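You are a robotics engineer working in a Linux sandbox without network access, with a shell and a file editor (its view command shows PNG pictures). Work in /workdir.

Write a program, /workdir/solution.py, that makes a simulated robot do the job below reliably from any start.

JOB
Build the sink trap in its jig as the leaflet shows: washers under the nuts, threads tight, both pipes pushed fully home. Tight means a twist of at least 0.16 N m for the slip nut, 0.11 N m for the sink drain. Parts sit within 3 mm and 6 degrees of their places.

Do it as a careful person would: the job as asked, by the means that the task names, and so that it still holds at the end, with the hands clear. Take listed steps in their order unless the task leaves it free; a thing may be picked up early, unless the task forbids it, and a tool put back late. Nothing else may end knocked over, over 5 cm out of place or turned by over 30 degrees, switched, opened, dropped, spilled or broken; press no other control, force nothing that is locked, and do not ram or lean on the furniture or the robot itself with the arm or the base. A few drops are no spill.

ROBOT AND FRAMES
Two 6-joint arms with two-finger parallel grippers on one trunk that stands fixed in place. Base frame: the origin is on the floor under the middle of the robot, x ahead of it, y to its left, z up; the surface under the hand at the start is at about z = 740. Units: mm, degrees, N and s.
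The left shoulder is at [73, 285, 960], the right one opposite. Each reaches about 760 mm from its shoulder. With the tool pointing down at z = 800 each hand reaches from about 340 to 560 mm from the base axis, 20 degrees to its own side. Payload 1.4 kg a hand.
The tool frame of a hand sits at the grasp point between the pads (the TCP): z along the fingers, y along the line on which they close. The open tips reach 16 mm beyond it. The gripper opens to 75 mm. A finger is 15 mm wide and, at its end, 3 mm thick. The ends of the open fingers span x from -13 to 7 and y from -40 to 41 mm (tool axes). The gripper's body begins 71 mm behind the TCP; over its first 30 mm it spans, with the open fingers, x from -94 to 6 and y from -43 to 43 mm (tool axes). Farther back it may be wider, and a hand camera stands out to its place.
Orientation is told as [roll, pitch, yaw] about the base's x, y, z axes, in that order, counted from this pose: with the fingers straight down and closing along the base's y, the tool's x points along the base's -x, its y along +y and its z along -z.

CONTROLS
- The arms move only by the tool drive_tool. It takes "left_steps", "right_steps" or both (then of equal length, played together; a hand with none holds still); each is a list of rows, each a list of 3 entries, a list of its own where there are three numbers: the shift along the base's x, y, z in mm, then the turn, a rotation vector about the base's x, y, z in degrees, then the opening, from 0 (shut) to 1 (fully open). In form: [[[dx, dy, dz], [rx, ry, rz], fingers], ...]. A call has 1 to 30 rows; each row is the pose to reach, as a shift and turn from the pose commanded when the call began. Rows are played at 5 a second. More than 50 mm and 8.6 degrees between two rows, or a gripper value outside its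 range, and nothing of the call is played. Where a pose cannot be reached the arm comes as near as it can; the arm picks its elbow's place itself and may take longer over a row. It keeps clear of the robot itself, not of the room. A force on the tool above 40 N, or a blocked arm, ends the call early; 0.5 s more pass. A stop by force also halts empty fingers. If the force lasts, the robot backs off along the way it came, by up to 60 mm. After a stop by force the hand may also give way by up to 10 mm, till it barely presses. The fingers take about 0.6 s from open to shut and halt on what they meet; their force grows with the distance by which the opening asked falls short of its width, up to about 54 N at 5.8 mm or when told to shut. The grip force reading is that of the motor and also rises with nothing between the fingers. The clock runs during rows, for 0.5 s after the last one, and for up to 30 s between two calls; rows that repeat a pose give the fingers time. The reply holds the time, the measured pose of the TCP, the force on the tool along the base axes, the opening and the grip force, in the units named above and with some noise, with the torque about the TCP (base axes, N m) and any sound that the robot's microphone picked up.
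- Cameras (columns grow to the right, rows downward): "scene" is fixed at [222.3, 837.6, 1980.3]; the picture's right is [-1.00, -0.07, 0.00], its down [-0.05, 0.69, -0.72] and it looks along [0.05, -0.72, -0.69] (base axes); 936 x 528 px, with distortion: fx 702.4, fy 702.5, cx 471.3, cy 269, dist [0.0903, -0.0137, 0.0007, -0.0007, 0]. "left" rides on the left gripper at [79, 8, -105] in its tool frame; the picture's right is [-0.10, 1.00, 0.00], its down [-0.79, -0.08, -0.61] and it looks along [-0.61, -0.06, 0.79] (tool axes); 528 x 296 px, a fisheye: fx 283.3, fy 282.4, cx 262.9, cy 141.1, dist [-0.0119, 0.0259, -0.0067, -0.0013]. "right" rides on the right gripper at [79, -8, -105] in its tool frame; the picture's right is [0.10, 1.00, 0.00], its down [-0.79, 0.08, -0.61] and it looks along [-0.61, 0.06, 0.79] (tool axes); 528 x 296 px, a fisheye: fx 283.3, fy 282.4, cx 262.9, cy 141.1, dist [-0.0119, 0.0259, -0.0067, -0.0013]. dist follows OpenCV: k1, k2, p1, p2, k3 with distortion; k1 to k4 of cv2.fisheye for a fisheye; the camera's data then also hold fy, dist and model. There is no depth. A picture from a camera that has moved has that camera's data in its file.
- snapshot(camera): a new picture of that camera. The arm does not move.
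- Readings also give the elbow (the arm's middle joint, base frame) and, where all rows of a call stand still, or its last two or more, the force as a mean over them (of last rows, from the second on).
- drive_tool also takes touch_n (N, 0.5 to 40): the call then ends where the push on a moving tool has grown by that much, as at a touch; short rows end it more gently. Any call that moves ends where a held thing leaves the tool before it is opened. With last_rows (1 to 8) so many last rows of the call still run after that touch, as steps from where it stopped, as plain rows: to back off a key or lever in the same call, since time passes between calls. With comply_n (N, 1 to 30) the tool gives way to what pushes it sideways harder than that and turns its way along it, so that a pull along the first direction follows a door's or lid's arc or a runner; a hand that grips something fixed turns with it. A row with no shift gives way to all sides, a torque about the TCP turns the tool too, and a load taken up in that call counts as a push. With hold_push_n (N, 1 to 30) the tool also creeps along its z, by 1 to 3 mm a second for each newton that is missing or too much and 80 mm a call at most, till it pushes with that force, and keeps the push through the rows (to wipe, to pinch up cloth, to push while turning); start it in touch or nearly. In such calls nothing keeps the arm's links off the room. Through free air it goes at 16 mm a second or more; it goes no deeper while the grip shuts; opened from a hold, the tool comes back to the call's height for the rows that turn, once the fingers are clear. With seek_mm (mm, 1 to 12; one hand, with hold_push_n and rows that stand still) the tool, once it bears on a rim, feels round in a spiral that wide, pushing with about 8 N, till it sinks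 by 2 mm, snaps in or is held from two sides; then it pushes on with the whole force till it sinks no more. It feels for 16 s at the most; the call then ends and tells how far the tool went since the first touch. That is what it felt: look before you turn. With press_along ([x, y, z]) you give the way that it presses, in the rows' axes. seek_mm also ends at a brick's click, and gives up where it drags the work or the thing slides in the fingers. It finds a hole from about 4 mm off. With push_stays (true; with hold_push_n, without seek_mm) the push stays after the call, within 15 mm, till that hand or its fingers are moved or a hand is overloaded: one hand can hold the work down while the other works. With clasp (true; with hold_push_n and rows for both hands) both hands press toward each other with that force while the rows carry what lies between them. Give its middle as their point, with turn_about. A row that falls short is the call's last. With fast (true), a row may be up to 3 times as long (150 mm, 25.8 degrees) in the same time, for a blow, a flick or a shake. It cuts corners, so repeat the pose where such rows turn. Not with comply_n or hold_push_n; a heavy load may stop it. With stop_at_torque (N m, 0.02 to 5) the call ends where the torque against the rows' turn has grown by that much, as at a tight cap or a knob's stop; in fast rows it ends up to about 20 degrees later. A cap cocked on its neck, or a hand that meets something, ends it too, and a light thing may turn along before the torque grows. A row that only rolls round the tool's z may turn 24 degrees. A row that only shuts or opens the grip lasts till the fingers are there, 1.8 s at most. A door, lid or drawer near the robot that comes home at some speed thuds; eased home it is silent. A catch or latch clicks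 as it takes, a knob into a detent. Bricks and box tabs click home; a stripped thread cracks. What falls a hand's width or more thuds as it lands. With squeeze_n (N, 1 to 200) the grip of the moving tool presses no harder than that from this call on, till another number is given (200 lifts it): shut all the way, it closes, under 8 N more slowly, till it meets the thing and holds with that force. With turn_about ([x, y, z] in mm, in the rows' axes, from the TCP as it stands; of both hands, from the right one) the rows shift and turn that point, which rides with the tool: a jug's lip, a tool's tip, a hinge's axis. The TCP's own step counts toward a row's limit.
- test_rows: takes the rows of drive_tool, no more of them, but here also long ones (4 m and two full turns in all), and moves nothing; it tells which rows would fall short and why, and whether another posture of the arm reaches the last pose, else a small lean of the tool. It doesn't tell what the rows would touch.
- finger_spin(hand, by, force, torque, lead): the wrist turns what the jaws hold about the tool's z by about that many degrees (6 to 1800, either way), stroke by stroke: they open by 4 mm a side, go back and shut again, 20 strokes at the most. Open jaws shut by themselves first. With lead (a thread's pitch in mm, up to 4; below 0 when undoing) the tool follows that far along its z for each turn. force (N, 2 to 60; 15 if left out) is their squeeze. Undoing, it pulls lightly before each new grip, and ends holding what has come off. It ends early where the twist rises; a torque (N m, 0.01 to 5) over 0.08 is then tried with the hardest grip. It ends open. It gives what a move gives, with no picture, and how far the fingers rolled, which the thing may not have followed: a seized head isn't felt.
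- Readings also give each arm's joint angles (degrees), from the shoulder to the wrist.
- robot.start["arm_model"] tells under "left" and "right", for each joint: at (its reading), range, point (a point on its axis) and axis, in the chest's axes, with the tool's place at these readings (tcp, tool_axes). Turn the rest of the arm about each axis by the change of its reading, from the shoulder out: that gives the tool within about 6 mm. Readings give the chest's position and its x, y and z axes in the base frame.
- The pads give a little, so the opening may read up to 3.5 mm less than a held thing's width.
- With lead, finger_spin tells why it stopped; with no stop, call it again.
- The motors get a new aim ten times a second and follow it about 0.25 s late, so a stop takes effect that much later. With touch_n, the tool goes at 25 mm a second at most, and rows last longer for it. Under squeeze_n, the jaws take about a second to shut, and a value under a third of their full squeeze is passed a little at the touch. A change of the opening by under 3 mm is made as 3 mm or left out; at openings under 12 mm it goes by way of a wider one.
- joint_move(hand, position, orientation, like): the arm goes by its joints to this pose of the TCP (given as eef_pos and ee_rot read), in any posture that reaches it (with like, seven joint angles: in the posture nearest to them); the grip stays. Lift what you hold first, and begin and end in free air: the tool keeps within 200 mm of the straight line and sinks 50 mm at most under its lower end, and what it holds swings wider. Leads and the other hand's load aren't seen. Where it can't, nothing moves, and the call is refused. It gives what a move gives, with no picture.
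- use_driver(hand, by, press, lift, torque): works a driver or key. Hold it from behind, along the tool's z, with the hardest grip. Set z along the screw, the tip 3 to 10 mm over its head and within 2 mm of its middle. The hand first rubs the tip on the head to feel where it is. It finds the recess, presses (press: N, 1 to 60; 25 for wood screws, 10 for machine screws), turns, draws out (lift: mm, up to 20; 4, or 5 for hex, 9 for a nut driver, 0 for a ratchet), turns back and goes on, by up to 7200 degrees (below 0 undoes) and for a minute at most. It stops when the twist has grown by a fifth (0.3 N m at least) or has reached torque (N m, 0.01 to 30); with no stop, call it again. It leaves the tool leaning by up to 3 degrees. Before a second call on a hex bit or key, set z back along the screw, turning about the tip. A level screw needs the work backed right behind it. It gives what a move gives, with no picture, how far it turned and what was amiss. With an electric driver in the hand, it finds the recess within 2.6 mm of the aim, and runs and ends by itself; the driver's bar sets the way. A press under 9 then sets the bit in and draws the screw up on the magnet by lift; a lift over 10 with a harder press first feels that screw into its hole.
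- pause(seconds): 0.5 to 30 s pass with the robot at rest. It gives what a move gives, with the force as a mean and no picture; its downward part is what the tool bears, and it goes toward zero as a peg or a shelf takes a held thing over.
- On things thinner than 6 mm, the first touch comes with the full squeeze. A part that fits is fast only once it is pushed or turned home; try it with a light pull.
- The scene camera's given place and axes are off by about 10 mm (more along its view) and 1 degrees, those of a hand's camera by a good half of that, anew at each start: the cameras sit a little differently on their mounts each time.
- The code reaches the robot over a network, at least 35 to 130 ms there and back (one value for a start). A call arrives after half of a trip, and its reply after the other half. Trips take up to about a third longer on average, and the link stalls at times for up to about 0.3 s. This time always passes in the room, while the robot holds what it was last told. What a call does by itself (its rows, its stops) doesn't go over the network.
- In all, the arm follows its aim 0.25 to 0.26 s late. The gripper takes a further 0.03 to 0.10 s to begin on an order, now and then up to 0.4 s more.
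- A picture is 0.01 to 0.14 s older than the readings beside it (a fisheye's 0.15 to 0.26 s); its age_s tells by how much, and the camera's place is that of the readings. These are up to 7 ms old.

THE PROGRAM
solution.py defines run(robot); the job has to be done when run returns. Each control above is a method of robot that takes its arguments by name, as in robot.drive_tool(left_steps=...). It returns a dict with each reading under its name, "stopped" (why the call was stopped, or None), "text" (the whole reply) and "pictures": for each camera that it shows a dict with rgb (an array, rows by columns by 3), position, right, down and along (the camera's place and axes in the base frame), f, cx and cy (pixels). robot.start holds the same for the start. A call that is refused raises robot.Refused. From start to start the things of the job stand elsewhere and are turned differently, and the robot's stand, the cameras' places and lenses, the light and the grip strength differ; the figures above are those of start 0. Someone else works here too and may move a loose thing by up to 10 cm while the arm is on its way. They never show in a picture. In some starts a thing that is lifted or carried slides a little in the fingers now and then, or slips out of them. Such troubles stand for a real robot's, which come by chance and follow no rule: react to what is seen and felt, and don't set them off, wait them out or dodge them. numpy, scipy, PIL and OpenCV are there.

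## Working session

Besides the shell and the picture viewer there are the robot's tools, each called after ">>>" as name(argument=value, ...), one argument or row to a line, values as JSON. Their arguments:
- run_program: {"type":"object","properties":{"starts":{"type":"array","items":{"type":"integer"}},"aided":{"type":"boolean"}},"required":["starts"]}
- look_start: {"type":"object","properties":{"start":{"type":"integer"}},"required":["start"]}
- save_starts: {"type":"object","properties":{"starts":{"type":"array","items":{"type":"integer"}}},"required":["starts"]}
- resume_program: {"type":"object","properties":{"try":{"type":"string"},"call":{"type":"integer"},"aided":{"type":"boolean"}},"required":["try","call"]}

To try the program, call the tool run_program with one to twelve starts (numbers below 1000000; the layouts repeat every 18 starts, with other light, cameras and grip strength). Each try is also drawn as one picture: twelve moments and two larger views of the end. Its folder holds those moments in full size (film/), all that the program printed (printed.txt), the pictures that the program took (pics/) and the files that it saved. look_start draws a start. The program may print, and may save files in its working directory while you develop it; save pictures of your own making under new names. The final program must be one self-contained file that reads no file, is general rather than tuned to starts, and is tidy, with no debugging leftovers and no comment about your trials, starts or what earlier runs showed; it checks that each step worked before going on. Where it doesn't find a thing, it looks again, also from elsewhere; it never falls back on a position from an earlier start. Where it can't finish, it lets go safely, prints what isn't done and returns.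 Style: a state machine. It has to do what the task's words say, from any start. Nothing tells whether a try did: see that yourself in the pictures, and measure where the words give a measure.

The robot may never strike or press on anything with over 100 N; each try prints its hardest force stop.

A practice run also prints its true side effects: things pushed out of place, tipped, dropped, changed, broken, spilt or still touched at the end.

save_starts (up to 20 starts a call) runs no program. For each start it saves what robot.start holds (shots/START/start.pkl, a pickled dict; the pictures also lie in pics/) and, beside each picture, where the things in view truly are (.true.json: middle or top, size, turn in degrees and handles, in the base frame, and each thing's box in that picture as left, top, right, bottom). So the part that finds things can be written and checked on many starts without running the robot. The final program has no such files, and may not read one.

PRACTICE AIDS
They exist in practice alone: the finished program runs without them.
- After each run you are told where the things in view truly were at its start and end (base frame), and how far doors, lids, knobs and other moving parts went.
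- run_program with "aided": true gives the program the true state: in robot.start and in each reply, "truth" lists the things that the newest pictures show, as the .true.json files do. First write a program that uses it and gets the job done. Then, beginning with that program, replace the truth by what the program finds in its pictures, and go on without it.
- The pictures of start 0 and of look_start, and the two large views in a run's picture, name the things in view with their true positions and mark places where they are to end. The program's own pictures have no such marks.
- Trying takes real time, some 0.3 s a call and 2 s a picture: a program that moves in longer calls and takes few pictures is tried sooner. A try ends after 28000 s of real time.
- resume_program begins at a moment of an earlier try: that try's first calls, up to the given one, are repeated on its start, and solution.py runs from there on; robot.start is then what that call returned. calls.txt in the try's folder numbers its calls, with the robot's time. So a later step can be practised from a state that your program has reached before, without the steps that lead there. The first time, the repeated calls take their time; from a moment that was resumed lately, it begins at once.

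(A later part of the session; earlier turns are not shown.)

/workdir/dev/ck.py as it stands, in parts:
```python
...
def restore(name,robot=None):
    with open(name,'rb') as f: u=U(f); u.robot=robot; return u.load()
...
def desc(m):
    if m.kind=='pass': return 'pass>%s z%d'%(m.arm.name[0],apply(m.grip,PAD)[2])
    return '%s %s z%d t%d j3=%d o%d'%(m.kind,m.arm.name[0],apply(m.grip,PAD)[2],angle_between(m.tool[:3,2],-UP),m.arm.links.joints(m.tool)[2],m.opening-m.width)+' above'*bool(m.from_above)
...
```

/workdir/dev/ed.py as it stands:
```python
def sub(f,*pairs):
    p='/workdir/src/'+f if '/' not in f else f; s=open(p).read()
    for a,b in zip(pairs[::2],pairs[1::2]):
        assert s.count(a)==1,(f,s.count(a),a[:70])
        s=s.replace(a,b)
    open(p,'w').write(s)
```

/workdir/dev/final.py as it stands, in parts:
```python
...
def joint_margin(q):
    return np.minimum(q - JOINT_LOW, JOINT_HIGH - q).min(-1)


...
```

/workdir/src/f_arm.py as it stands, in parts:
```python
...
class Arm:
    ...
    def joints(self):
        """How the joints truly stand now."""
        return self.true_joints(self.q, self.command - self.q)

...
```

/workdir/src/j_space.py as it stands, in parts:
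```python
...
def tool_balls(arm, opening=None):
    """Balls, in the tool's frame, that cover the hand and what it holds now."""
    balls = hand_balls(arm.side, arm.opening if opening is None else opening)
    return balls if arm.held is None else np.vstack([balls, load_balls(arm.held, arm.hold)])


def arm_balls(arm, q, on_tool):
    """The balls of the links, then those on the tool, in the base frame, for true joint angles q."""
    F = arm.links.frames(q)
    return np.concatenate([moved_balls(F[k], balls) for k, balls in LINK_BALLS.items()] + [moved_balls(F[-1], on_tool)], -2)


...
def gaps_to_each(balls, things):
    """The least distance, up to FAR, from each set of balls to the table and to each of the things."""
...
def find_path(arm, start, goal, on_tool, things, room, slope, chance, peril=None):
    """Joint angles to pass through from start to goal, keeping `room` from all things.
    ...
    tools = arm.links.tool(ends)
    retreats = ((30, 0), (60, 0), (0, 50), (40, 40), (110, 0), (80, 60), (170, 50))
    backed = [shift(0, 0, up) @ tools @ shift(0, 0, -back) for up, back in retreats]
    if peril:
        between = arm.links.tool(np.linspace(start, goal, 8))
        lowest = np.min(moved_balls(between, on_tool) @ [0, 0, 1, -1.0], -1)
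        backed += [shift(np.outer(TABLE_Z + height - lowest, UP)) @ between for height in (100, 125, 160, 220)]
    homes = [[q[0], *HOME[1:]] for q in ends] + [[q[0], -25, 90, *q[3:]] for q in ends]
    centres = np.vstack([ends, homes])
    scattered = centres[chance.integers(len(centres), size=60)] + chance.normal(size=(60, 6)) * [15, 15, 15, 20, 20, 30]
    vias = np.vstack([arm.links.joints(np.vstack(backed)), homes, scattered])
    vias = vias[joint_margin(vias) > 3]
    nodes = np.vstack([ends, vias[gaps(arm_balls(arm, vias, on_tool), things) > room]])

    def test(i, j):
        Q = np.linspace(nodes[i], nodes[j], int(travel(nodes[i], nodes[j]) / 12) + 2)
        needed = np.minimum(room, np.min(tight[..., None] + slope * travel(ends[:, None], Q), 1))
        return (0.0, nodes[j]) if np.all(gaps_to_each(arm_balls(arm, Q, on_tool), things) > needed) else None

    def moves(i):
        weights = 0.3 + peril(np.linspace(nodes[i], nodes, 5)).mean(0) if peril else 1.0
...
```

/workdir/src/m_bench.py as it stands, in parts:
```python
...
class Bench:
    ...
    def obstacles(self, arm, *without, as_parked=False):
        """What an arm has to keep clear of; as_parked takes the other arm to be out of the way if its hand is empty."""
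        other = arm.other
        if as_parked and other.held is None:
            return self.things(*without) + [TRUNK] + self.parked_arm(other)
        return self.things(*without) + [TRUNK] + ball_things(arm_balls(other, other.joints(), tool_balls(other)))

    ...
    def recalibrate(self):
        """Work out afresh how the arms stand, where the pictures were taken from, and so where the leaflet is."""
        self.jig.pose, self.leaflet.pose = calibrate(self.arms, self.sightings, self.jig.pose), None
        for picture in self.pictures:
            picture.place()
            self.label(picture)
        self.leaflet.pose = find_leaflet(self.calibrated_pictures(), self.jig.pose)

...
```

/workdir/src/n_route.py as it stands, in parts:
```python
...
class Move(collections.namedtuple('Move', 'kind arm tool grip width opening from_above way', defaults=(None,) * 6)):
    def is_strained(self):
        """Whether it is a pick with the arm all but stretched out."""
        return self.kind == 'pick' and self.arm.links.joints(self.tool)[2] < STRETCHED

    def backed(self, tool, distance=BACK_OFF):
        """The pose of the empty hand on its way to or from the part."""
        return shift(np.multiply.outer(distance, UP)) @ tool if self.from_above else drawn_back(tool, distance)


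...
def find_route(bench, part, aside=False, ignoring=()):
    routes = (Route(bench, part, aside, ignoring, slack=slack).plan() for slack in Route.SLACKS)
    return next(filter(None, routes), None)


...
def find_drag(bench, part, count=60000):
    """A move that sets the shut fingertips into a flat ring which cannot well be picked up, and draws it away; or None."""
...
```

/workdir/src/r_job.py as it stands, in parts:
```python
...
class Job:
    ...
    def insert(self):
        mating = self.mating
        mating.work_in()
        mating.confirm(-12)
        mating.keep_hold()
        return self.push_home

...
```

```bash
cd /workdir/src; cat n_route.py
```

```text
# ---------------------------------------------------------------- how a part gets from where it is to where it goes

BACK_OFF, LIFT = 45.0, 30.0


class Move(collections.namedtuple('Move', 'kind arm tool grip width opening from_above way', defaults=(None,) * 6)):
    def is_strained(self):
        """Whether it is a pick with the arm all but stretched out."""
        return self.kind == 'pick' and self.arm.links.joints(self.tool)[2] < STRETCHED

    def backed(self, tool, distance=BACK_OFF):
        """The pose of the empty hand on its way to or from the part."""
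        return shift(np.multiply.outer(distance, UP)) @ tool if self.from_above else drawn_back(tool, distance)


def posture_cost(q, least=5.0):
    """How awkward joint angles are; infinite within `least` degrees of a limit."""
    margin = joint_margin(q)
    cost = (2 * np.maximum(15 - margin, 0) + 0.6 * np.maximum(80 - q[..., 2], 0) + 1.2 * np.maximum(62 - q[..., 2], 0)
            + 4 * np.maximum(44 - q[..., 2], 0) + 0.2 * np.abs(q[..., 4] - 90) + 0.04 * np.abs(q[..., 5]))
    return np.where(margin > least, cost, np.inf)


def drawn_back(tool, distance=BACK_OFF):
    return tool @ shift(np.multiply.outer(distance, -UP))


class Route:
    """Plans the picks, hand-overs and rests on the table that bring one part home, or out of the way.

    slack is by how many mm and degrees it may fall short of the usual clearances; at its utmost, picks may be strained.
    """
    PICK, PASS, PUT, DOUBT = 30.0, 110.0, 70.0, 12.0
    SLACKS = (0.0, 2.5, 4.4, 4.5)

    def __init__(self, bench, part, aside=False, ignoring=(), supposing=(), slack=0.0):
        self.bench, self.part, self.aside, self.slack = bench, part, aside, slack
        self.things = bench.things(part, *ignoring) + [TRUNK, *supposing]
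        self.grips, self.widths, self.costs = part.grips, part.widths, part.grip_costs
        self.holder = bench.holder(part)
        if self.holder:
            self.grips = np.concatenate([self.grips, [inv(self.holder.hold)]])
            self.widths, self.costs = np.append(self.widths, self.holder.width), np.append(self.costs, 0.0)
        self.rests = self.resting_places() + [part.pose]
        self.goal = part.goal()
        self.homing = {arm: self.homing_costs(arm) for arm in bench.arms}

    def plan(self):
        start = (self.holder, len(self.grips) - 1) if self.holder else (None, -1)
        return cheapest_route(start, self.moves, lambda state: state == 'home' or (self.aside and state[0] is None and state[1] >= 0))

    def resting_places(self):
        part, places = self.part, []
        for spot in self.bench.free_spots(part, self.aside):
            for tilt in part.tilts[:1] if part.is_round else part.tilts:
                yaws = range(0, 360, 45) if tilt % 180 else [0]
                places += [shift(spot) @ rot_z(yaw) @ part.resting(tilt) for yaw in yaws]
        return places

    def is_held(self, arm, g):
        """Whether this is the grip that the arm has now, which is judged more mildly."""
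        return self.holder is arm and g == len(self.grips) - 1

    # -- what is in reach

    def reach_costs(self, arm, pose, away, g=slice(None), turned=IDENTITY):
        """Costs, by grip and spin, of holding the part at a pose, moving it by `away` and drawing the hand back."""
        tools = pose @ self.part.spins @ self.grips[g][..., None, :, :]
        least = 2.0 if self.is_held(arm, g) else 5.0 - self.slack
        cost = posture_cost(arm.links.joints(tools), least)
        usable = np.isfinite(cost)
        further = [shift(away) @ tools[usable], drawn_back(tools[usable])]
        if turned is not IDENTITY:
            further.append(pose @ turned @ inv(pose) @ tools[usable])
        cost[usable] = (cost[usable] + sum(posture_cost(arm.links.joints(T), least) for T in further)) / (1 + len(further))
        return tools, cost

    def homing_cost(self, arm, g=slice(None)):
        """As reach_costs, for the part's place; grips are dearer the less the camera sees of the joint."""
        part = self.part
        tools, cost = self.reach_costs(arm, self.goal, -part.run * self.goal[:3, :3] @ part.way, g, part.turned)
        seen = apply(inv(self.grips[g] @ arm.seat), [part.in_sight])[..., 0, :]
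        off = np.degrees(np.arctan2(np.abs(seen[..., :2]), seen[..., 2:]))
        unseen = 3 * np.maximum(off - [30, 20], 0) + 25 * np.maximum(off - [45, 28.5], 0)
        aslant = np.degrees(np.arccos(np.clip(np.abs(self.grips[g][..., :3, 2] @ part.way), 0, 1)))
        return tools, cost + (unseen.sum(-1) + 0.4 * np.maximum(aslant - 25, 0) + self.costs[g])[..., None]

    def homing_costs(self, arm):
        costs = self.homing_cost(arm)[1].min(1)
        if self.holder is arm:
            costs[-1] = self.homing_cost(arm, len(costs) - 1)[1].min()
        return costs + (np.inf if self.aside else 0.0)

    def estimate(self, arm):
        """For each grip, a guess of the cost still to come."""
        best = min(costs.min() for costs in self.homing.values())
        return np.full(len(self.grips), self.PUT) if self.aside else np.minimum(self.homing[arm], best + self.PASS + 25)

    # -- what has room

    def room_for(self, move, pose, away, least):
        """Test a grip on the part at a pose. Returns a cost and the move with the best way to come or go, or None."""
        arm, tool, width = move.arm, move.tool, move.width
        things = self.things + self.bench.parked_arm(arm.other)
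        carried = arm.links.joints(shift(np.outer([0, 0.3, 0.6, 1], away)) @ tool)
        if gaps(arm_balls(arm, carried, hand_balls(arm.side, width + 3)), things).min() < least:
            return None
        resting, lifted = gaps(arm_balls(arm, carried[[0, -1]], load_balls(self.part, inv(tool) @ pose)), things)
        if lifted < (min(1.0, resting + 5) - self.slack if move.kind == 'pick' else 1.0):
            return None
        things, options = things + [Thing('itself', self.part.shape, pose=pose)], []
        for from_above in (False, True)[:2 if move.kind == 'pick' else 1]:
            empty = arm.links.joints(move._replace(from_above=from_above).backed(tool, np.linspace(0, BACK_OFF, 7)))
            for play in (22, 14, 8) if joint_margin(empty).min() > 1 else ():
                opening = min(width + play, FULL_OPENING)
                balls = arm_balls(arm, empty, hand_balls(arm.side, opening))
                gap = gaps(balls, things)
                bulk = gaps(balls[:, balls[0, :, 3] > 7], things).min() if gap.min() > least and gap[-1] > 8 else -np.inf
                if bulk > 4 - 2 * self.slack:
                    cost = 4 * max(5 - gap.min(), 0) + 3 * max(12 - bulk, 0) + 0.5 * (22 - play) + 15 * from_above
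                    options.append((cost, move._replace(opening=opening, from_above=from_above)))
            if any(cost < 25 for cost, _ in options):
                break
        return min(options, key=lambda option: option[0], default=None)

    def test(self, kind, arm, g, pose):
        away = LIFT * UP if kind != 'place' else -self.part.run * pose[:3, :3] @ self.part.way
        tools, costs = self.homing_cost(arm, g) if kind == 'place' else self.reach_costs(arm, pose, away, g)
        least_cost, costs = costs.min(), costs + self.bench.distaste(arm, arm.links.joints(tools))
        results, least = [], -2.5 if self.is_held(arm, g) else 0.7 - self.slack
        for s in np.argsort(costs)[:18:1 if self.part.is_round and kind == 'pick' else 3]:
            move = Move(kind, arm, tools[s], inv(pose) @ tools[s] if kind == 'pick' else self.grips[g], self.widths[g])
            allowed = np.isfinite(costs[s]) and (self.slack == self.SLACKS[-1] or not move.is_strained())
            room = self.room_for(move, pose, away, least) if allowed else None
            if room:
                results.append((costs[s] - least_cost + room[0] - self.DOUBT, room[1]))
                if room[0] < 15 or len(results) > 3:
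                    break
        return min(results, key=lambda result: result[0], default=None)

    def test_pass(self, giver, g, h):
        """Find where the giver, with grip g, can hold out the part for the other hand to take with grip h."""
        taker, options = giver.other, []
        openings = [min(self.widths[k] + 20, FULL_OPENING) for k in (g, h)]
        for spin in self.part.spins[::3]:
            across = inv(self.grips[g]) @ spin @ self.grips[h]
            backs = np.linspace(0, BACK_OFF, 4)
            apart = min(ball_gap(moved_balls(drawn_back(across, backs), hand_balls(taker.side, openings[1])),
                                 hand_balls(giver.side, self.widths[g])),
                        ball_gap(moved_balls(drawn_back(IDENTITY, backs), hand_balls(giver.side, openings[0])),
                                 moved_balls(across, hand_balls(taker.side, self.widths[h]))))
            if apart > 5:
                tools, costs = self.bench.meeting_places(giver)
                costs = costs + posture_cost(taker.links.joints(tools @ across), 8) + 3 * max(14 - apart, 0)
                options += [(costs[i], tools[i], across, spin) for i in np.argsort(costs)[:10] if np.isfinite(costs[i])]
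        for cost, tool, across, spin in sorted(options, key=lambda option: option[0])[:14]:
            giving, taking = giver.links.joints(drawn_back(tool, backs)), taker.links.joints(drawn_back(tool @ across, backs))
            if min(joint_margin(giving).min(), joint_margin(taking).min()) < 5:
                continue
            load = load_balls(self.part, inv(self.grips[g]))
            first, second = arm_balls(giver, giving, hand_balls(giver.side, 75)), arm_balls(taker, taking, hand_balls(taker.side, 75))
            bulky = first[0, :, 3] > 20
            if (min(gaps(balls, self.things).min() for balls in (first, second, moved_balls(tool, load))) > 30
                    and min(ball_gap(first[:, bulky], second[0]), ball_gap(second[:, bulky], first[0])) > 20):
                return cost - 25 - self.DOUBT, Move('pass', taker, tool, spin @ self.grips[h], self.widths[h], openings[1])
        return None

    def moves(self, state):
        arm, k = state
        if arm is None:
            for arm in self.bench.arms:
                costs, rest = self.reach_costs(arm, self.rests[k], LIFT * UP)[1].min(1) + self.costs, self.estimate(arm)
                for g in np.flatnonzero(np.isfinite(costs[:len(self.part.grips)])):
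                    yield self.PICK + costs[g] + self.DOUBT, rest[g], (arm, g), functools.partial(self.test, 'pick', arm, g, self.rests[k])
            return
        if np.isfinite(self.homing[arm][k]):
            yield self.homing[arm][k] + self.DOUBT, 0.0, 'home', functools.partial(self.test, 'place', arm, k, self.goal)
        if (self.part.passable or self.slack > 4) and not self.aside:
            rest = self.estimate(arm.other)[:len(self.part.grips)]
            for h in np.argsort(rest + self.bench.chance.uniform(0, 30, len(rest)))[:150]:
                if np.isinf(self.homing[arm.other][h]) or self.can_place(arm.other, h):
                    yield self.PASS + 25 + self.costs[h] + self.DOUBT, rest[h], (arm.other, h), functools.partial(self.test_pass, arm, k, h)
        rest = 0.0 if self.aside else self.PICK + min(self.estimate(arm).min(), self.estimate(arm.other).min()) + 25
        costs = self.reach_costs(arm, np.array(self.rests[:-1])[:, None], LIFT * UP, k)[1].min(1) if len(self.rests) > 1 else []
        for r in np.flatnonzero(np.isfinite(costs)):
            yield self.PUT + costs[r] + self.DOUBT, rest, (None, r), functools.partial(self.test, 'put', arm, k, self.rests[r])

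    @functools.lru_cache(maxsize=None)
    def can_place(self, arm, g):
        return self.test('place', arm, g, self.goal) is not None


def find_route(bench, part, aside=False, ignoring=()):
    routes = (Route(bench, part, aside, ignoring, slack=slack).plan() for slack in Route.SLACKS)
    return next(filter(None, routes), None)


def drag_ways(bench, part, length=70.0):
    """The clear ways over the table that bring a part nearer to a free spot, with how much nearer."""
    ways, spots = apply(rot_z(np.arange(0.0, 360.0, 15.0)), [(length, 0, 0)])[:, 0], bench.free_spots(part, True)
    if not spots:
        return []
    gains = cdist([part.middle], spots).min() - cdist(part.middle + ways, spots).min(1)
    swept = shift(np.multiply.outer(np.linspace(0, 1, 8), ways) + 4 * UP) @ part.pose
    room = gaps_to_each(load_balls(part, swept), bench.things(part))[1:]
    clear = np.all(room > np.minimum(room[:, :1] - 0.5, 8), (0, 1))
    return [(way, gain) for way, gain in zip(ways[clear], gains[clear]) if gain > 0.3 * length]


def find_drag(bench, part, count=60000):
    """A move that sets the shut fingertips into a flat ring which cannot well be picked up, and draws it away; or None."""
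    height = 2 * part.shape.middle[2]
    if part.shape not in (NUT, FLANGE, WASHER, GASKET) or abs(part.pose[2, 2]) < 0.95 or part.middle[2] > TABLE_Z + height:
        return None
    ways, chance, options = drag_ways(bench, part), bench.chance, []
    for arm in bench.arms:
        things, balls = bench.obstacles(arm, part, as_parked=True), hand_balls(arm.side, 0.0)
        tilts, tips = chance.uniform(0, 62, count), chance.uniform([-6, -6, -8], [6, 6, -4.5], (count, 3))
        turns = outward(heading(part.middle - arm.links.base) + chance.uniform(-60, 60, count), tilts, chance.uniform(-120, 120, count))
        tools = shift(part.middle + height / 2 * UP + tips) @ turns @ shift(-np.array(FINGERTIP))
        Q = arm.links.joints(tools)
        costs = posture_cost(Q) + 0.5 * tilts + bench.distaste(arm, Q)
        usable = np.flatnonzero(np.isfinite(costs))[:6000]
        tools, costs = tools[usable], costs[usable]
        coming = shift(np.outer((0, 5, 10, 20), UP))[:, None] @ tools
        free = gaps(moved_balls(coming, balls), [Thing('itself', part.shape, pose=part.pose)]).min(0)
        room = gaps(moved_balls(tools, balls), things)
        costs += np.where((free > 1.5) & (room > 1.5), 5 * np.maximum(4 - free, 0) + 4 * np.maximum(8 - room, 0), np.inf)
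        for k in np.argsort(costs)[:min(25, np.isfinite(costs).sum())]:
            for way, gain in ways:
                steps = np.vstack([np.outer((0, 0.3, 0.6, 1), way), np.outer((0.3, 0.6, 1), BACK_OFF * UP), [way + LIFT * UP]])
                Q = arm.links.joints(shift(steps) @ tools[k])
                if joint_margin(Q).min() > 3 and gaps(arm_balls(arm, Q, balls), things).min() > 1.0:
                    options.append((costs[k] - gain, Move('drag', arm, tools[k], inv(part.pose) @ tools[k], 0.0, 0.0, True, way)))
    return min(options, key=lambda option: option[0], default=(None, None))[1]


def will_be_barred(bench, part):
    """Whether the trap, as it will stand when the part's turn comes, would keep both hands from it."""
    earlier = bench.parts[:bench.parts.index(part)]
    trap = [Thing(other.name, other.shape, pose=shift(beside) @ other.goal()) for other in earlier
            for beside in np.outer((-8, 8), bench.jig.pose[:3, 0] + bench.jig.pose[:3, 1])]
    return bool(earlier) and not Route(bench, part, True, earlier, trap).plan()
```

```bash
cd /workdir/dev; cat > t22.py <<'E'
from ck import *
d='/workdir/runs/077_start190'
j0,_=restore(glob.glob(d+'/ck_*_take_stock.pkl')[0]); b0=j0.bench; b0.recalibrate()
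for n in (1298,1392,1520,1609,1695,1777):
    job,_=restore(glob.glob(d+'/ck_%d_handle.pkl'%n)[0]); b=job.bench; b.leaflet.pose=b0.leaflet.pose; mv=job.move
    if len(sys.argv)>1:
        ms=find_route(b,job.part,job.aside); print([desc(m) for m in ms]); mv=(ms[0].is_strained() and find_drag(b,job.part)) or ms[0]
    arm=mv.arm; q=arm.links.joints(mv.backed(mv.tool)); arm.opening=mv.opening; t=time.time()
    print(n,mv.kind,arm.name,'grip q',arm.links.joints(mv.tool).round(),'goal',q.round(),'from',arm.joints().round(),'gaps',gaps_to_each(arm_balls(arm,q,tool_balls(arm)),b.obstacles(arm)).round())
    for clutter, room, slope in (([CLUTTER], 30, 0.2), ([CLUTTER], ROOMY, 0.12), ([], ROOMY, 0.1), ([], 18, 0.04), ([], 15, 0.0)):
        path = find_path(arm, arm.joints(), q, tool_balls(arm), b.obstacles(arm) + clutter, room, slope, b.chance)
        if path is not None: break
    print('   ',room,slope,None if path is None else [list(v.round().astype(int).tolist()) for v in path],'%.1fs'%(time.time()-t))
E
python t22.py; sed -n 1,209p ../src/p_handle.py
```

```text
1298 pick right grip q [-4. 79. 33. 31. 98. 11.] goal [-4. 76. 28. 39. 98. 11.] from [-39.   1. 131.  56.  90.  39.] gaps [40. 19. 33. 40. 40. 40. 40. 40. 40. 40. 40. 28. 40. 40. 40. 40. 32. 40. 40.]
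    15 0.0 [[-17, 78, 28, 26, 83, -48], [-4, 76, 28, 39, 98, 11]] 2.2s
1392 pick right grip q [-4. 79. 32. 32. 98. 10.] goal [-4. 77. 27. 40. 98. 10.] from [-18.  16. 119.  65. 101. -70.] gaps [40. 22. 33. 40. 40. 40. 40. 40. 40. 40. 40. 28. 40. 40. 40. 40. 31. 40. 40.]
    15 0.0 None 2.9s
1520 pick right grip q [-5. 77. 36. 30. 94.  6.] goal [-5. 75. 31. 37. 94.  6.] from [-45.  -5. 124.  69.  83.  77.] gaps [40. 33. 36. 40. 40. 40. 40. 40. 40. 40. 40. 25. 40. 40. 40. 40. 34. 40. 40.]
    15 0.0 None 2.4s
1609 pick right grip q [-6. 78. 34. 30. 91.  1.] goal [-6. 76. 29. 38. 91.  1.] from [-35. -11. 129.  66.  87.  82.] gaps [40. 40. 37. 40. 40. 40. 40. 40. 40. 40. 40. 25. 40. 40. 40. 40. 33. 40. 40.]
    15 0.0 [[-14, -3, 110, 53, 70, 2], [23, 71, 26, 35, 88, -85], [-6, 76, 29, 38, 91, 1]] 2.4s
1695 pick right grip q [-5. 79. 33. 31. 97.  9.] goal [-5. 76. 27. 39. 97.  9.] from [-43.  15. 112.  74.  86.  50.] gaps [40. 24. 33. 40. 40. 40. 40. 40. 40. 40. 40. 28. 40. 40. 40. 40. 32. 40. 40.]
    15 0.0 None 2.3s
1777 pick right grip q [-5. 78. 35. 30. 98. 11.] goal [-5. 75. 31. 38. 98. 11.] from [-36.  19. 114.  69.  91.  41.] gaps [40. 23. 34. 40. 40. 40. 40. 40. 40. 40. 40. 25. 40. 40. 40. 40. 34. 40. 40.]
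    22.0 0.12 [[-10, 63, 26, 0, 85, -26], [-5, 75, 31, 38, 98, 11]] 0.6s


# ---------------------------------------------------------------- taking, handing over and putting down

class Lost(Trouble):
    def __str__(self):
        return 'the %s is not where it should be' % self.args[0].name


class Shifted(Trouble):
    def __str__(self):
        return 'the %s lies a little way from where it was' % self.args[0].name


def checked(stopped, doing):
    if stopped:
        raise Trouble('the hand was stopped while %s' % doing)


def find_thread(bench, part):
    """Look at the tailpiece till it is clear which end is threaded, and make that its upper end."""
    pictures, votes = [], 0.0
    for _ in range(5):
        for picture in bench.look_at(part.middle, len(pictures) + 1, pictures):
            pictures.append(picture)
            score, pose = bench.judge(part, part.pose, [picture])
            if score < 0.45:
                raise Lost(part)
            votes += thread_vote(picture, inv(picture.pose) @ pose, in_camera(picture, bench.screens(picture.arm, part)))
            note('log', 'thread', score, votes)
        if len(pictures) > 1 and abs(votes) > 1.5:
            break
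    if abs(votes) < 0.8:
        raise Trouble('the thread of the %s cannot be made out' % part.name)
    if votes < 0:
        part.pose = part.pose @ about(part.shape.middle, rot_x(180))


def stand_off(bench, move):
    """Bring a hand, opened as planned, to where it begins to reach for a part."""
    arm = move.arm
    arm.grip(move.opening)
    bench.go(arm, arm.links.joints(move.backed(move.tool)))


def reach_in(bench, part, move, planned, doubt):
    """From the stand-off, put the open fingers round the part, watching it on the way."""
    arm = move.arm
    gauge = Gauge(bench, arm, part, doubt)
    aim = Aim(PAD, UP, across=1.6 * part.leeway, along=part.leeway, tilt=2.0, spin=2.0)

    def goal():
        return likeness(part, part.pose, planned) @ move.grip

    way = UP if move.from_above else move.tool[:3, 2]
    on_the_way = Aim(PAD, way, across=max(0.2 * (move.opening - move.width), 1.6), along=4.0, tilt=3.0)
    checked(arm.glide(move.backed(goal())), 'reaching for the ' + part.name)
    for back in (22.0, 8.0):
        checked(arm.glide(move.backed(goal(), back)), 'reaching for the ' + part.name)
        arm.settle(move.backed(goal(), back), on_the_way)
        if gauge.look()[part] < 0.35:
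            raise Lost(part)
    arm.settle(goal(), aim)
    gauge.look()
    if norm(difference(arm.tool(), goal())[3:]) > 9:
        raise Trouble('the %s has tipped' % part.name)
    left = arm.settle(goal(), aim)
    note('reached', arm, left, difference(arm.tool(), goal()))
    if left > 4:
        raise Trouble('the fingers did not get round the ' + part.name)


def close_on(part, move):
    """Shut the fingers on the part and note how it lies in them. A hard pinch at arm's length would shoot it away."""
    arm = move.arm
    hold = inv(arm.tool()) @ part.pose
    arm.grip(0.0, min(part.squeeze, 7.5) if move.is_strained() and part.is_round else part.squeeze)
    note('closed', arm, move.width)
    if not max(move.width - 7, 1.5) < arm.opening < move.width + 4:
        raise Trouble('the fingers did not close on the ' + part.name)
    slip = as_nudge(likeness(part, hold, inv(move.grip)) @ move.grip) * [1, 0, 1, 0, 1, 0]
    arm.held, arm.hold, arm.width = part, nudge(slip) @ inv(move.grip), move.width


def is_empty(arm):
    return arm.opening < max(arm.width - 9, 1.5)


def sees_hold(bench, arm):
    """Whether the part is still in the hand; if it has slid there, this finds out how."""
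    hold, best = arm.hold, (0.4, arm.hold)
    for doubt in () if is_empty(arm) else (GRIPPED, SLID, SLID, 2 * SLID):
        arm.hold = hold
        support = Gauge(bench, arm, in_hand=doubt).look()[arm.held]
        if support > best[0] + 0.05:
            best = support, arm.hold
        if support > 0.66:
            break
    support, arm.hold = best
    return support > 0.45


def check_hold(bench, arm):
    if not sees_hold(bench, arm):
        raise Trouble('the %s has slipped' % arm.held.name)


def let_go(arm, opening):
    """Open the hand and draw it back."""
    part = arm.held
    arm.grip(opening)
    arm.held = None
    checked(arm.glide(drawn_back(arm.tool())), 'leaving the ' + part.name)


def come_to(bench, part, move):
    """Bring the fingers to a loose part, making sure on the way of where it lies."""
    arm, planned = move.arm, part.pose
    bench.park(arm.other)
    stand_off(bench, move)
    picture = bench.look(arm)
    score, pose = bench.judge(part, part.pose, [picture])
    note('spotted', part, score, pose, picture)
    if score > 0.45:
        part.pose = pose
    elif score < 0.15 or part.colour != CHROME or Gauge(bench, arm, part, LOOSE).look()[part] < 0.62:
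        raise Lost(part)
    if norm(part.middle - apply(planned, part.shape.middle)) > 18:
        raise Shifted(part)
    reach_in(bench, part, move, planned, LOOSE)


def pick(bench, part, move):
    come_to(bench, part, move)
    close_on(part, move)
    checked(move.arm.glide(shift(LIFT * UP) @ move.arm.tool()), 'lifting the ' + part.name)
    check_hold(bench, move.arm)


def drag(bench, part, move):
    arm = move.arm
    come_to(bench, part, move)
    checked(arm.glide(shift(move.way) @ arm.tool(), pace=5), 'drawing the ' + part.name)
    part.pose = shift(0.9 * move.way) @ part.pose
    checked(arm.glide(shift(LIFT * UP - 0.1 * move.way) @ arm.tool()), 'leaving the ' + part.name)
    score, pose = bench.judge(part, part.pose, [bench.look(arm)])
    note('log', 'dragged', score, (pose - part.pose)[:3, 3])
    if score < 0.45:
        raise Lost(part)
    part.pose = bench.grounded(part, pose)


def hand_over(bench, part, move):
    taker, giver = move.arm, move.arm.other
    bench.park(taker)
    bench.go(giver, giver.links.joints(move.tool))
    check_hold(bench, giver)
    part.pose = planned = giver.tool() @ giver.hold
    stand_off(bench, move._replace(tool=planned @ move.grip))
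    Gauge(bench, taker, part, HANDED).look()
    reach_in(bench, part, move, planned, HANDED)
    close_on(part, move)
    let_go(giver, min(giver.width + 20, FULL_OPENING))
    check_hold(bench, taker)
    bench.park(giver)


def put(bench, part, move):
    arm, rest = move.arm, move.tool @ inv(move.grip)
    bench.park(arm.other)
    bench.go(arm, arm.links.joints(shift(LIFT * UP) @ move.tool))
    check_hold(bench, arm)
    goal = likeness(part, rest, arm.tool() @ arm.hold) @ inv(arm.hold)
    checked(arm.glide(shift(4 * UP) @ goal), 'putting down the ' + part.name)
    arm.settle(shift(4 * UP) @ goal, Aim(PAD, across=3))
    checked(arm.glide(shift(-1.5 * UP) @ goal, pace=4), 'putting down the ' + part.name)
    part.pose = rest
    let_go(arm, move.opening)


def retreat(bench, arm):
    """Get a hand out of a tight spot: upward if it holds something, else opened and backward."""
    if arm.held is None and arm.fingers == 0 and arm.opening > 3:
        arm.grip(arm.opening + 13)
    if gaps(arm_balls(arm, arm.joints(), tool_balls(arm)), bench.obstacles(arm) + [CLUTTER] * (arm.held is None)) < 15:
        goals = [shift(way * UP) @ arm.tool() if arm.held else drawn_back(arm.tool(), way) for way in (40.0, 25.0, 10.0)]
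        for goal in [goal for goal in goals if joint_margin(arm.links.joints(goal)) > 0][:1]:
            arm.glide(goal)


def set_down(bench, arm):
    """Lay what the hand holds on a free spot of the table, however it lies in the fingers."""
    part, balls, options = arm.held, tool_balls(arm, min(arm.opening + 16, FULL_OPENING)), []
    for spot in bench.free_spots(part, True):
        turns = outward(heading(spot - arm.links.base), bench.chance.uniform(-10, 50, 200), bench.chance.uniform(-115, 115, 200))
        low = np.min(moved_balls(turns, balls) @ [0, 0, 1, -1.0], -1)
        middles = apply(turns, [apply(arm.hold, part.shape.middle)])[:, 0]
        tools = shift(np.column_stack([spot[:2] - middles[:, :2], TABLE_Z + 8 - low])) @ turns
        costs = middles[:, 2] - low + sum(0.1 * posture_cost(arm.links.joints(shift(up * UP) @ tools)) for up in (0, 60))
        costs[gaps(arm_balls(arm, arm.links.joints(tools), balls), bench.obstacles(arm, as_parked=True)) < 7] = np.inf
        options.append((costs.min(), tools[np.argmin(costs)]))
    cost, tool = min(options, key=lambda option: option[0], default=(np.inf, None))
    if np.isinf(cost):
        raise Trouble('there is nowhere to put the %s down' % part.name)
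    bench.park(arm.other)
    bench.go(arm, arm.links.joints(shift(60 * UP) @ tool))
    arm.glide(tool, pace=6)
    part.lose(apply(arm.tool() @ arm.hold, part.shape.middle))
    let_go(arm, arm.opening + 16)
```

```bash
cd /workdir/src; python - <<'E'
import sys; sys.path.insert(0,'/workdir/dev')
from ed import sub
sub('j_space.py','''    centres = np.vstack([ends, homes])
    scattered = centres[chance.integers(len(centres), size=60)] + chance.normal(size=(60, 6)) * [15, 15, 15, 20, 20, 30]
    vias = np.vstack([arm.links.joints(np.vstack(backed)), homes, scattered])
    vias = vias[joint_margin(vias) > 3]
''','''    raised = [q + [0, -up, bent, 0, 0, 0] for q in ends if q[2] < 70 for up in (12, 24, 40) for bent in (0.4 * up, 0.9 * up)]
    centres = np.vstack([ends, homes, *raised[1::3]])
    scattered = centres[chance.integers(len(centres), size=60)] + chance.normal(size=(60, 6)) * [15, 15, 15, 20, 20, 30]
    vias = np.vstack([arm.links.joints(np.vstack(backed)), homes, *raised, scattered])
    vias = vias[(joint_margin(vias) > 3) & (vias[:, 2] > min(STRETCHED, *ends[:, 2]))]
''')
E
cd ../dev; python t22.py; python t22.py replan;  sed -n 1,286p ../src/f_arm.py
```

```text
1298 pick right grip q [-4. 79. 33. 31. 98. 11.] goal [-4. 76. 28. 39. 98. 11.] from [-39.   1. 131.  56.  90.  39.] gaps [40. 19. 33. 40. 40. 40. 40. 40. 40. 40. 40. 28. 40. 40. 40. 40. 32. 40. 40.]
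    15 0.0 [[-18, 39, 51, 32, 97, 35], [-9, 67, 35, 15, 104, 20], [-4, 76, 28, 39, 98, 11]] 3.3s
1392 pick right grip q [-4. 79. 32. 32. 98. 10.] goal [-4. 77. 27. 40. 98. 10.] from [-18.  16. 119.  65. 101. -70.] gaps [40. 22. 33. 40. 40. 40. 40. 40. 40. 40. 40. 28. 40. 40. 40. 40. 31. 40. 40.]
    18 0.04 [[-4, 37, 43, 40, 98, 10], [-5, 54, 43, -8, 69, 30], [-4, 77, 27, 40, 98, 10]] 2.7s
1520 pick right grip q [-5. 77. 36. 30. 94.  6.] goal [-5. 75. 31. 37. 94.  6.] from [-45.  -5. 124.  69.  83.  77.] gaps [40. 33. 36. 40. 40. 40. 40. 40. 40. 40. 40. 25. 40. 40. 40. 40. 34. 40. 40.]
    22.0 0.1 [[-11, 60, 49, 8, 98, -35], [-5, 75, 31, 37, 94, 6]] 1.7s
1609 pick right grip q [-6. 78. 34. 30. 91.  1.] goal [-6. 76. 29. 38. 91.  1.] from [-35. -11. 129.  66.  87.  82.] gaps [40. 40. 37. 40. 40. 40. 40. 40. 40. 40. 40. 25. 40. 40. 40. 40. 33. 40. 40.]
    15 0.0 [[-20, 62, 40, 29, 86, -56], [-6, 76, 29, 38, 91, 1]] 3.0s
1695 pick right grip q [-5. 79. 33. 31. 97.  9.] goal [-5. 76. 27. 39. 97.  9.] from [-43.  15. 112.  74.  86.  50.] gaps [40. 24. 33. 40. 40. 40. 40. 40. 40. 40. 40. 28. 40. 40. 40. 40. 32. 40. 40.]
    22.0 0.12 [[-20, 68, 30, 23, 97, 15], [-5, 76, 27, 39, 97, 9]] 0.7s
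1777 pick right grip q [-5. 78. 35. 30. 98. 11.] goal [-5. 75. 31. 38. 98. 11.] from [-36.  19. 114.  69.  91.  41.] gaps [40. 23. 34. 40. 40. 40. 40. 40. 40. 40. 40. 25. 40. 40. 40. 40. 34. 40. 40.]
    22.0 0.12 [[-22, 63, 38, -5, 92, 9], [-5, 75, 31, 38, 98, 11]] 1.0s
['pick r z14 t37 j3=33 o17 above', 'put r z14 t37 j3=125 o17']
1298 pick right grip q [-4. 79. 33. 31. 98. 11.] goal [-4. 76. 28. 39. 98. 11.] from [-39.   1. 131.  56.  90.  39.] gaps [40. 19. 33. 40. 40. 40. 40. 40. 40. 40. 40. 28. 40. 40. 40. 40. 32. 40. 40.]
    18 0.04 [[-30, 66, 33, 4, 59, 70], [-4, 76, 28, 39, 98, 11]] 1.8s
['pick r z14 t37 j3=32 o17 above', 'put r z14 t37 j3=125 o17']
1392 pick right grip q [-4. 79. 32. 32. 98. 10.] goal [-4. 77. 27. 40. 98. 10.] from [-18.  16. 119.  65. 101. -70.] gaps [40. 22. 33. 40. 40. 40. 40. 40. 40. 40. 40. 28. 40. 40. 40. 40. 31. 40. 40.]
    22.0 0.12 [[-26, 58, 47, 15, 104, -16], [-4, 77, 27, 40, 98, 10]] 1.0s
['pick r z14 t37 j3=35 o17 above', 'put r z14 t37 j3=125 o17']
1520 pick right grip q [-5. 77. 36. 30. 94.  6.] goal [-5. 75. 31. 37. 94.  6.] from [-45.  -5. 124.  69.  83.  77.] gaps [40. 33. 36. 40. 40. 40. 40. 40. 40. 40. 40. 25. 40. 40. 40. 40. 34. 40. 40.]
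    15 0.0 None 2.9s
['pick r z14 t37 j3=33 o17 above', 'put r z14 t37 j3=125 o17']
1609 pick right grip q [-6. 78. 34. 30. 91.  1.] goal [-6. 76. 29. 38. 91.  1.] from [-35. -11. 129.  66.  87.  82.] gaps [40. 40. 37. 40. 40. 40. 40. 40. 40. 40. 40. 25. 40. 40. 40. 40. 33. 40. 40.]
    22.0 0.12 [[-29, 70, 30, 0, 81, 2], [-6, 76, 29, 38, 91, 1]] 1.2s
['pick r z14 t37 j3=32 o17 above', 'put r z14 t37 j3=125 o17']
1695 pick right grip q [-5. 79. 33. 31. 97.  9.] goal [-5. 76. 27. 39. 97.  9.] from [-43.  15. 112.  74.  86.  50.] gaps [40. 24. 33. 40. 40. 40. 40. 40. 40. 40. 40. 28. 40. 40. 40. 40. 32. 40. 40.]
    15 0.0 [[-43, 13, 108, 81, 86, 50], [-4, 46, 54, -6, 132, 22], [-5, 76, 27, 39, 97, 9]] 2.3s
['pick r z14 t37 j3=35 o17 above', 'put r z14 t37 j3=125 o17']
1777 pick right grip q [-5. 78. 35. 30. 98. 11.] goal [-5. 75. 31. 38. 98. 11.] from [-36.  19. 114.  69.  91.  41.] gaps [40. 23. 34. 40. 40. 40. 40. 40. 40. 40. 40. 25. 40. 40. 40. 40. 34. 40. 40.]
    22.0 0.12 [[-36, 16, 110, 76, 91, 41], [-19, 61, 54, -12, 126, -15], [-5, 75, 31, 38, 98, 11]] 0.6s


# ---------------------------------------------------------------- moving an arm

HOME = np.array([0.0, -12.0, 97.0, 70.0, 90.0, 0.0])
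JOINT_SETS = np.array([[(k >> j) & 1 for j in range(6)] for k in range(64)], float)


class Trouble(Exception):
    """A step did not work out; the message says how."""


class Arm:
    """One arm. Its joints stick within a dead band round their command, so it is commanded joint by joint."""
    JERK = np.array([0.12, 0.18, 0.28, 0.18, 0.1, 0.1])
    PULL = np.array([0.35, 0.4, 0.3, 0.3, 0.28, 0.32])
    SHAKE = np.array([[0, 1, -1, 0, 1, 0], [1, 0, 0, 1, 0, 1], [0, -1, 1, 0, -1, 0], [-1, 0, 0, -1, 0, -1]])

    def __init__(self, robot, name, arms):
        self.robot, self.name, self.arms = robot, name, arms
        self.side = 1 if name == 'right' else -1
        self.links = Kinematics(self.side)
        self.errors, self.drift = np.zeros(len(ARM_ERROR_SPREAD)), np.zeros(6)
        self.seat = nominal_seat(self.side)
        self.fingers, self.squeeze = 1.0, 200.0
        self.held, self.hold, self.width = None, IDENTITY, 0.0
        self.bias, self.more_band, self.more_tap = np.array([0, 0.07, -0.2, 0, 0, 0]), np.zeros(6), np.zeros((2, 6))
        self.heard = ''
        self.read(robot.start)
        self.lose_step()

    @property
    def other(self):
        return next(arm for arm in self.arms if arm is not self)

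    def read(self, reply):
        told = shift(reply[self.name + '_eef_pos'])
        told[:3, :3] = Rotation.from_euler('xyz', reply[self.name + '_ee_rot'], degrees=True).as_matrix()
        q, noise = np.delete(np.array(reply[self.name + '_joint angles'], float), 2), np.repeat([0.05, 0.03], 3)
        miss, J = difference(self.links.tool(q), told @ TOOL_DOWN) / noise, self.links.jacobian(q, told[:3, 3]) / noise[:, None]
        self.q = q + np.linalg.solve(J.T @ J + np.eye(6) / 0.03 ** 2, J.T @ miss)
        self.opening = float(reply[self.name + '_gripper_width'])
        self.torque = np.array(reply[self.name + '_torque'], float)

    def call(self, control, **arguments):
        try:
            reply = getattr(self.robot, control)(**arguments)
        except self.robot.Refused as refusal:
            raise Trouble('the robot refused a move (%s)' % refusal)
        for arm in self.arms:
            arm.read(reply)
            if reply['stopped']:
                arm.lose_step()
        self.heard += str(reply.get('heard') or '')
        return reply

    def lose_step(self):
        """After a stop the robot takes the measured pose for the command, which is then known only roughly."""
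        self.command, self.in_step, self.way = self.q, False, np.zeros(6)

    # -- where the hand is

    def true_joints(self, q, lead=0.0):
        return q + self.drift + arm_bends(self.errors, self.links.gravity(q), lead)

    def joints(self):
        """How the joints truly stand now."""
        return self.true_joints(self.q, self.command - self.q)

    def tool(self):
        return self.links.tool(self.joints())

    def readings_for(self, q):
        """The readings at which the joints truly stand at q."""
        return 2 * q - self.true_joints(q, self.balance(q))

    def look(self):
        picture = HandPicture(self.robot.snapshot(camera=self.name)['pictures'][self.name], self)
        picture.place()
        return picture

    # -- commands

    def band(self, q):
        """How far the command runs ahead of joints that move."""
        return np.array([0.18, 0.13 * max(self.links.gravity(q)[1], 4.0), 0.9, 0.72, 0.68, 0.55]) + self.more_band

    def balance(self, q):
        """The lead of the command that just bears the arm and what it holds."""
        if self.held is None:
            return self.bias
        return self.bias + self.load_for(apply(self.links.tool(q) @ self.hold, self.held.shape.middle), self.held.weight * UP, q=q)

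    def load_for(self, point, force, torque=(0, 0, 0), q=None):
        """The further lead with which the tool exerts a force (N) at a point, and a torque (N m)."""
        J = self.links.jacobian(self.q if q is None else q, point)
        return (np.degrees(np.asarray(force) @ J[:3]) / 1000 + np.asarray(torque) @ J[3:]) / STIFFNESS

    def learn_lag(self, slid):
        """Learn from joints that have just slid through free air."""
        surprise = slid * (self.command - self.q - self.balance(self.q) - self.way * self.band(self.q))
        note('lag', self, slid)
        if self.in_step:
            self.bias = self.bias + 0.15 * np.clip(surprise, -0.8, 0.8)
            self.more_band = np.clip(self.more_band + 0.1 * self.way * np.clip(surprise, -0.8, 0.8), -0.4, 0.8)
        self.in_step &= norm(surprise) < 2.2

    def row_count(self, a, b):
        """How many rows it takes at least to go from one set of joint angles to another."""
        probe = self.links.tool(np.linspace(a, b, 9))
        steps = as_nudge(inv(probe[:-1]) @ probe[1:])
        return 8 * max(np.linalg.norm(steps[:, :3], axis=1).max() / 42, np.linalg.norm(steps[:, 3:], axis=1).max() / 7.8,
                       np.abs(b - a).max() / 80)

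    def rows_to(self, commands):
        rows = [self.command]
        for command in np.clip(commands, JOINT_LOW, JOINT_HIGH):
            rows += list(np.linspace(rows[-1], command, int(self.row_count(rows[-1], command)) + 2)[1:])
        return rows[1:]

    def eased(self, a, b):
        """The way from a to b, begun and ended gently, so that the arm does not swing."""
        count = self.row_count(a, b)
        speeds = np.sin(np.linspace(0, np.pi, int(1.15 * count + 2.2 * np.sqrt(count)) + 4)[1:-1]) ** 1.5
        speeds = np.minimum(speeds, 0.8 if count > 8 else 1.0)
        return list(a + np.outer(np.cumsum(speeds) / speeds.sum(), b - a))

    def play(self, commands, rest=1, **options):
        """Run through joint commands. Returns why the robot stopped early, or None."""
        rows = self.rows_to(list(commands) + [commands[-1]] * rest)
        while rows:
            batch, rows = rows[:30], rows[30:]
            origin = self.links.tool(self.command)
            steps = [difference(origin, T) for T in self.links.tool(np.array(batch))]
            steps = [[step[:3].tolist(), step[3:].tolist(), self.fingers] for step in steps]
            reply = self.call('drive_tool', squeeze_n=self.squeeze, **{self.name + '_steps': steps}, **options)
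            self.command = batch[-1]
            stopped = reply['stopped'] or next((key for key in reply if 'out of reach' in key), None)
            if stopped:
                self.lose_step()
                return stopped
        return None

    def jump(self, q):
        """Go by the robot's own joint move, after which the command is known exactly."""
        T = self.links.tool(q)
        angles = Rotation.from_matrix((T @ TOOL_DOWN)[:3, :3]).as_euler('xyz', degrees=True)
        reply = self.call('joint_move', hand=self.name, position=T[:3, 3].tolist(), orientation=angles.tolist(),
                          like=np.insert(q, 2, 0.0).tolist())
        if not reply['stopped']:
            self.command, self.in_step, self.way = np.array(q, float), True, np.zeros(6)

    def follow(self, path, rest=1, load=None, **options):
        """Take the joints along a path, leading each one by its lag, and by load(q) if that is given."""
        commands, here, command, way = [], self.q, self.command, self.way
        for q in path:
            moving = np.abs(q - here) > 0.15
            way, here = np.where(moving, np.sign(q - here), way), np.where(moving, q, here)
            lead = self.balance(q) + way * self.band(q)
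            command = np.where(moving, q + lead, command) if load is None else here + lead + load(q)
            commands.append(command)
        self.way = way
        return self.play(commands, rest, **options)

    def joints_for(self, poses, point):
        """True joint angles for poses of the tool that are near the present one."""
        offset = self.joints() - self.readings_for(self.joints())
        path = [self.links.nearest(T, point, JOINT_LOW + offset + 0.5, JOINT_HIGH + offset - 0.5) for T in poses]
        if any(q is None for q in path):
            raise Trouble('the %s arm cannot reach that far' % self.name)

    def glide(self, goal, pace=10.0, point=(0, 0, 0), force=None, **options):
        """Take a point of the tool in a straight line to where it is at the pose `goal`, by `pace` mm a row at most."""
        def load(q):
            return self.load_for(apply(self.links.tool(q), point), force, q=q)

        start, goal = self.tool() @ shift(point), goal @ shift(point)
        way = difference(start, goal)
        count = int(1.5 * max(norm(way[:3]), 2 * norm(way[3:])) / pace) + 2
        poses = np.array([displaced(start, way * share) for share in (1 - np.cos(np.linspace(0, np.pi, count + 1)[1:])) / 2])
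        path = self.joints_for(poses @ inv(shift(point)), point) - self.joints() + self.readings_for(self.joints())
        return self.follow(path, load=None if force is None else load, **options)

    def least_pull(self, way):
        """The short pull, in these directions, that only just stirs the joints."""
        return way * (1.4 * self.band(self.q) + self.PULL + self.more_tap[(way > 0).astype(int), range(6)])

    def shake(self, goals, point, forces):
        """Draw the tool toward poses while tapping all joints to and fro, so that none sticks and the hand yields like a spring.

        There is one round of taps for each pose, with a force that the tool is to exert at a point.
        """
        path = self.joints_for(goals, apply(inv(self.tool()), point))
        path += np.linspace(self.joints() - path[0], 0, len(path) + 1)[1:]
        levels = [self.readings_for(q) + self.balance(q) + self.load_for(point, force) for q, force in zip(path, forces)]
        self.way = np.zeros(6)
        return self.play([level + self.least_pull(way) for level in levels for way in self.SHAKE] + levels[-1:], rest=0)

    def tap(self, change, load=0.0, free=True):
        """Move joints a little by a short pull, after which none is left on the verge of slipping."""
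        before, way, size = self.joints(), np.sign(change), np.abs(change)
        side, level = (way > 0).astype(int), self.readings_for(before) + self.balance(self.q) + load
        stopped = self.play([level + self.least_pull(way) + change + 0.4 * way * (1 - np.exp(-size / 0.7)), level + change], rest=0)
        moved = way * (self.joints() - before)
        lesson = np.where(moved < 0.06, 0.1 + 0.4 * np.minimum(size, 0.6), 0.35 * np.clip(size - moved, -0.8, 0.5))
        self.more_tap[side, range(6)] = np.clip(self.more_tap[side, range(6)] + free * np.abs(way) * lesson, -1.2, 1.5)
        self.way = np.zeros(6)
        note('tap', self, change, self.joints() - before)
        return stopped

    def best_change(self, miss, point, weights):
        """The joint changes expected to leave the least weighted miss, given that a joint that moves also jerks."""
        A, b = weights @ self.links.jacobian(self.joints(), point), weights @ miss
        B, noise = A * JOINT_SETS[:, None], np.sum(A * A, 0)
        changes = np.linalg.solve(B.swapaxes(1, 2) @ B + np.diag(0.02 + 0.02 * noise), (b @ B)[..., None])[..., 0] * JOINT_SETS
        left = np.sum((changes @ A.T - b) ** 2, 1) + (0.6 * self.JERK ** 2 * JOINT_SETS + 0.05 * changes ** 2) @ noise
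        return changes[np.argmin(left)]

    def settle(self, goal, aim, tries=8):
        """Bring the tool to a pose as closely as the aim asks. Returns the weighted miss that is left."""
        for attempt in range(tries + 1):
            miss, point = aim.miss(self.tool(), goal)
            left = norm(aim.weights @ miss)
            if left < 1.0 or attempt == tries:
                break
            change = self.best_change(miss, point, aim.weights)
            if not change.any():
                break
            far = attempt < 3 and left > 3 and np.abs(self.links.joints(goal) - self.joints()).max() > 4.5
            if self.glide(goal, pace=4, point=aim.point) if far else self.tap(change):
                raise Trouble('the %s hand ran into something' % self.name)
        return left

    def pressing(self, point, force, torque=(0, 0, 0)):
        """The command with which the tool, where it stands, exerts a force at a point, and a torque."""
        load = self.load_for(point, force, torque)
        return self.q + self.balance(self.q) + load + 0.7 * np.clip(load / 0.5, -1, 1) * self.band(self.q)

    def can_keep(self, command):
        """Whether the robot lets the arm stay this far behind its command."""
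        lead = difference(self.links.tool(self.q), self.links.tool(command))
        return norm(lead[:3]) < 135 and norm(lead[3:]) < 27

    def relax(self, rows=2):
        """Stop pressing."""
        self.way = np.zeros(6)
        return self.play(np.linspace(self.command, self.readings_for(self.joints()) + self.balance(self.q), rows + 1)[1:], rest=0)

    def grip(self, opening=0.0, squeeze=200.0):
        self.fingers, self.squeeze = float(np.clip(opening / FULL_OPENING, 0, 1)), squeeze
        return self.play([self.command], rest=2)


class Aim:
    """How exactly a point of the tool is to be placed: across and along an axis, in tilt and in spin about the axis."""

    def __init__(self, point=(0, 0, 0), axis=UP, across=1.0, along=1.0, tilt=1.5, spin=3.0):
        self.point = np.array(point, float)
        on = np.outer(unit(axis), unit(axis))
        self.weights = np.zeros((6, 6))
        self.weights[:3, :3] = on / along + (np.eye(3) - on) / across
        self.weights[3:, 3:] = on / spin + (np.eye(3) - on) / tilt

    def miss(self, tool, goal):
        here = tool @ shift(self.point)
        return difference(here, goal @ shift(self.point)), here[:3, 3]


class HandPicture(Picture):
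    """A hand camera's picture, with the state of the arm that took it."""

    def __init__(self, data, arm):
        super().__init__(data)
        self.arm, self.q, self.lead, self.opening = arm, arm.q, arm.command - arm.q, arm.opening
        self.whole, self.hues, self.kind, self.other_q = self.free, None, None, arm.other.q

    def place(self):
        """Work out the camera's pose, and which pixels the gripper covers, from the present calibration."""
        self.tool = self.arm.links.tool(self.arm.true_joints(self.q, self.lead))
        self.pose = self.tool @ self.arm.seat
        covered = np.zeros(self.whole.shape, np.uint8)
        for block in hand_blocks(self.arm.side, self.opening):
            for corners in block[ConvexHull(block, qhull_options='QJ').simplices]:
                self.paint(covered, apply(inv(self.arm.seat), corners), 1)
        self.free = self.whole & (cv2.dilate(covered, np.ones((5, 5), np.uint8)) == 0)
```

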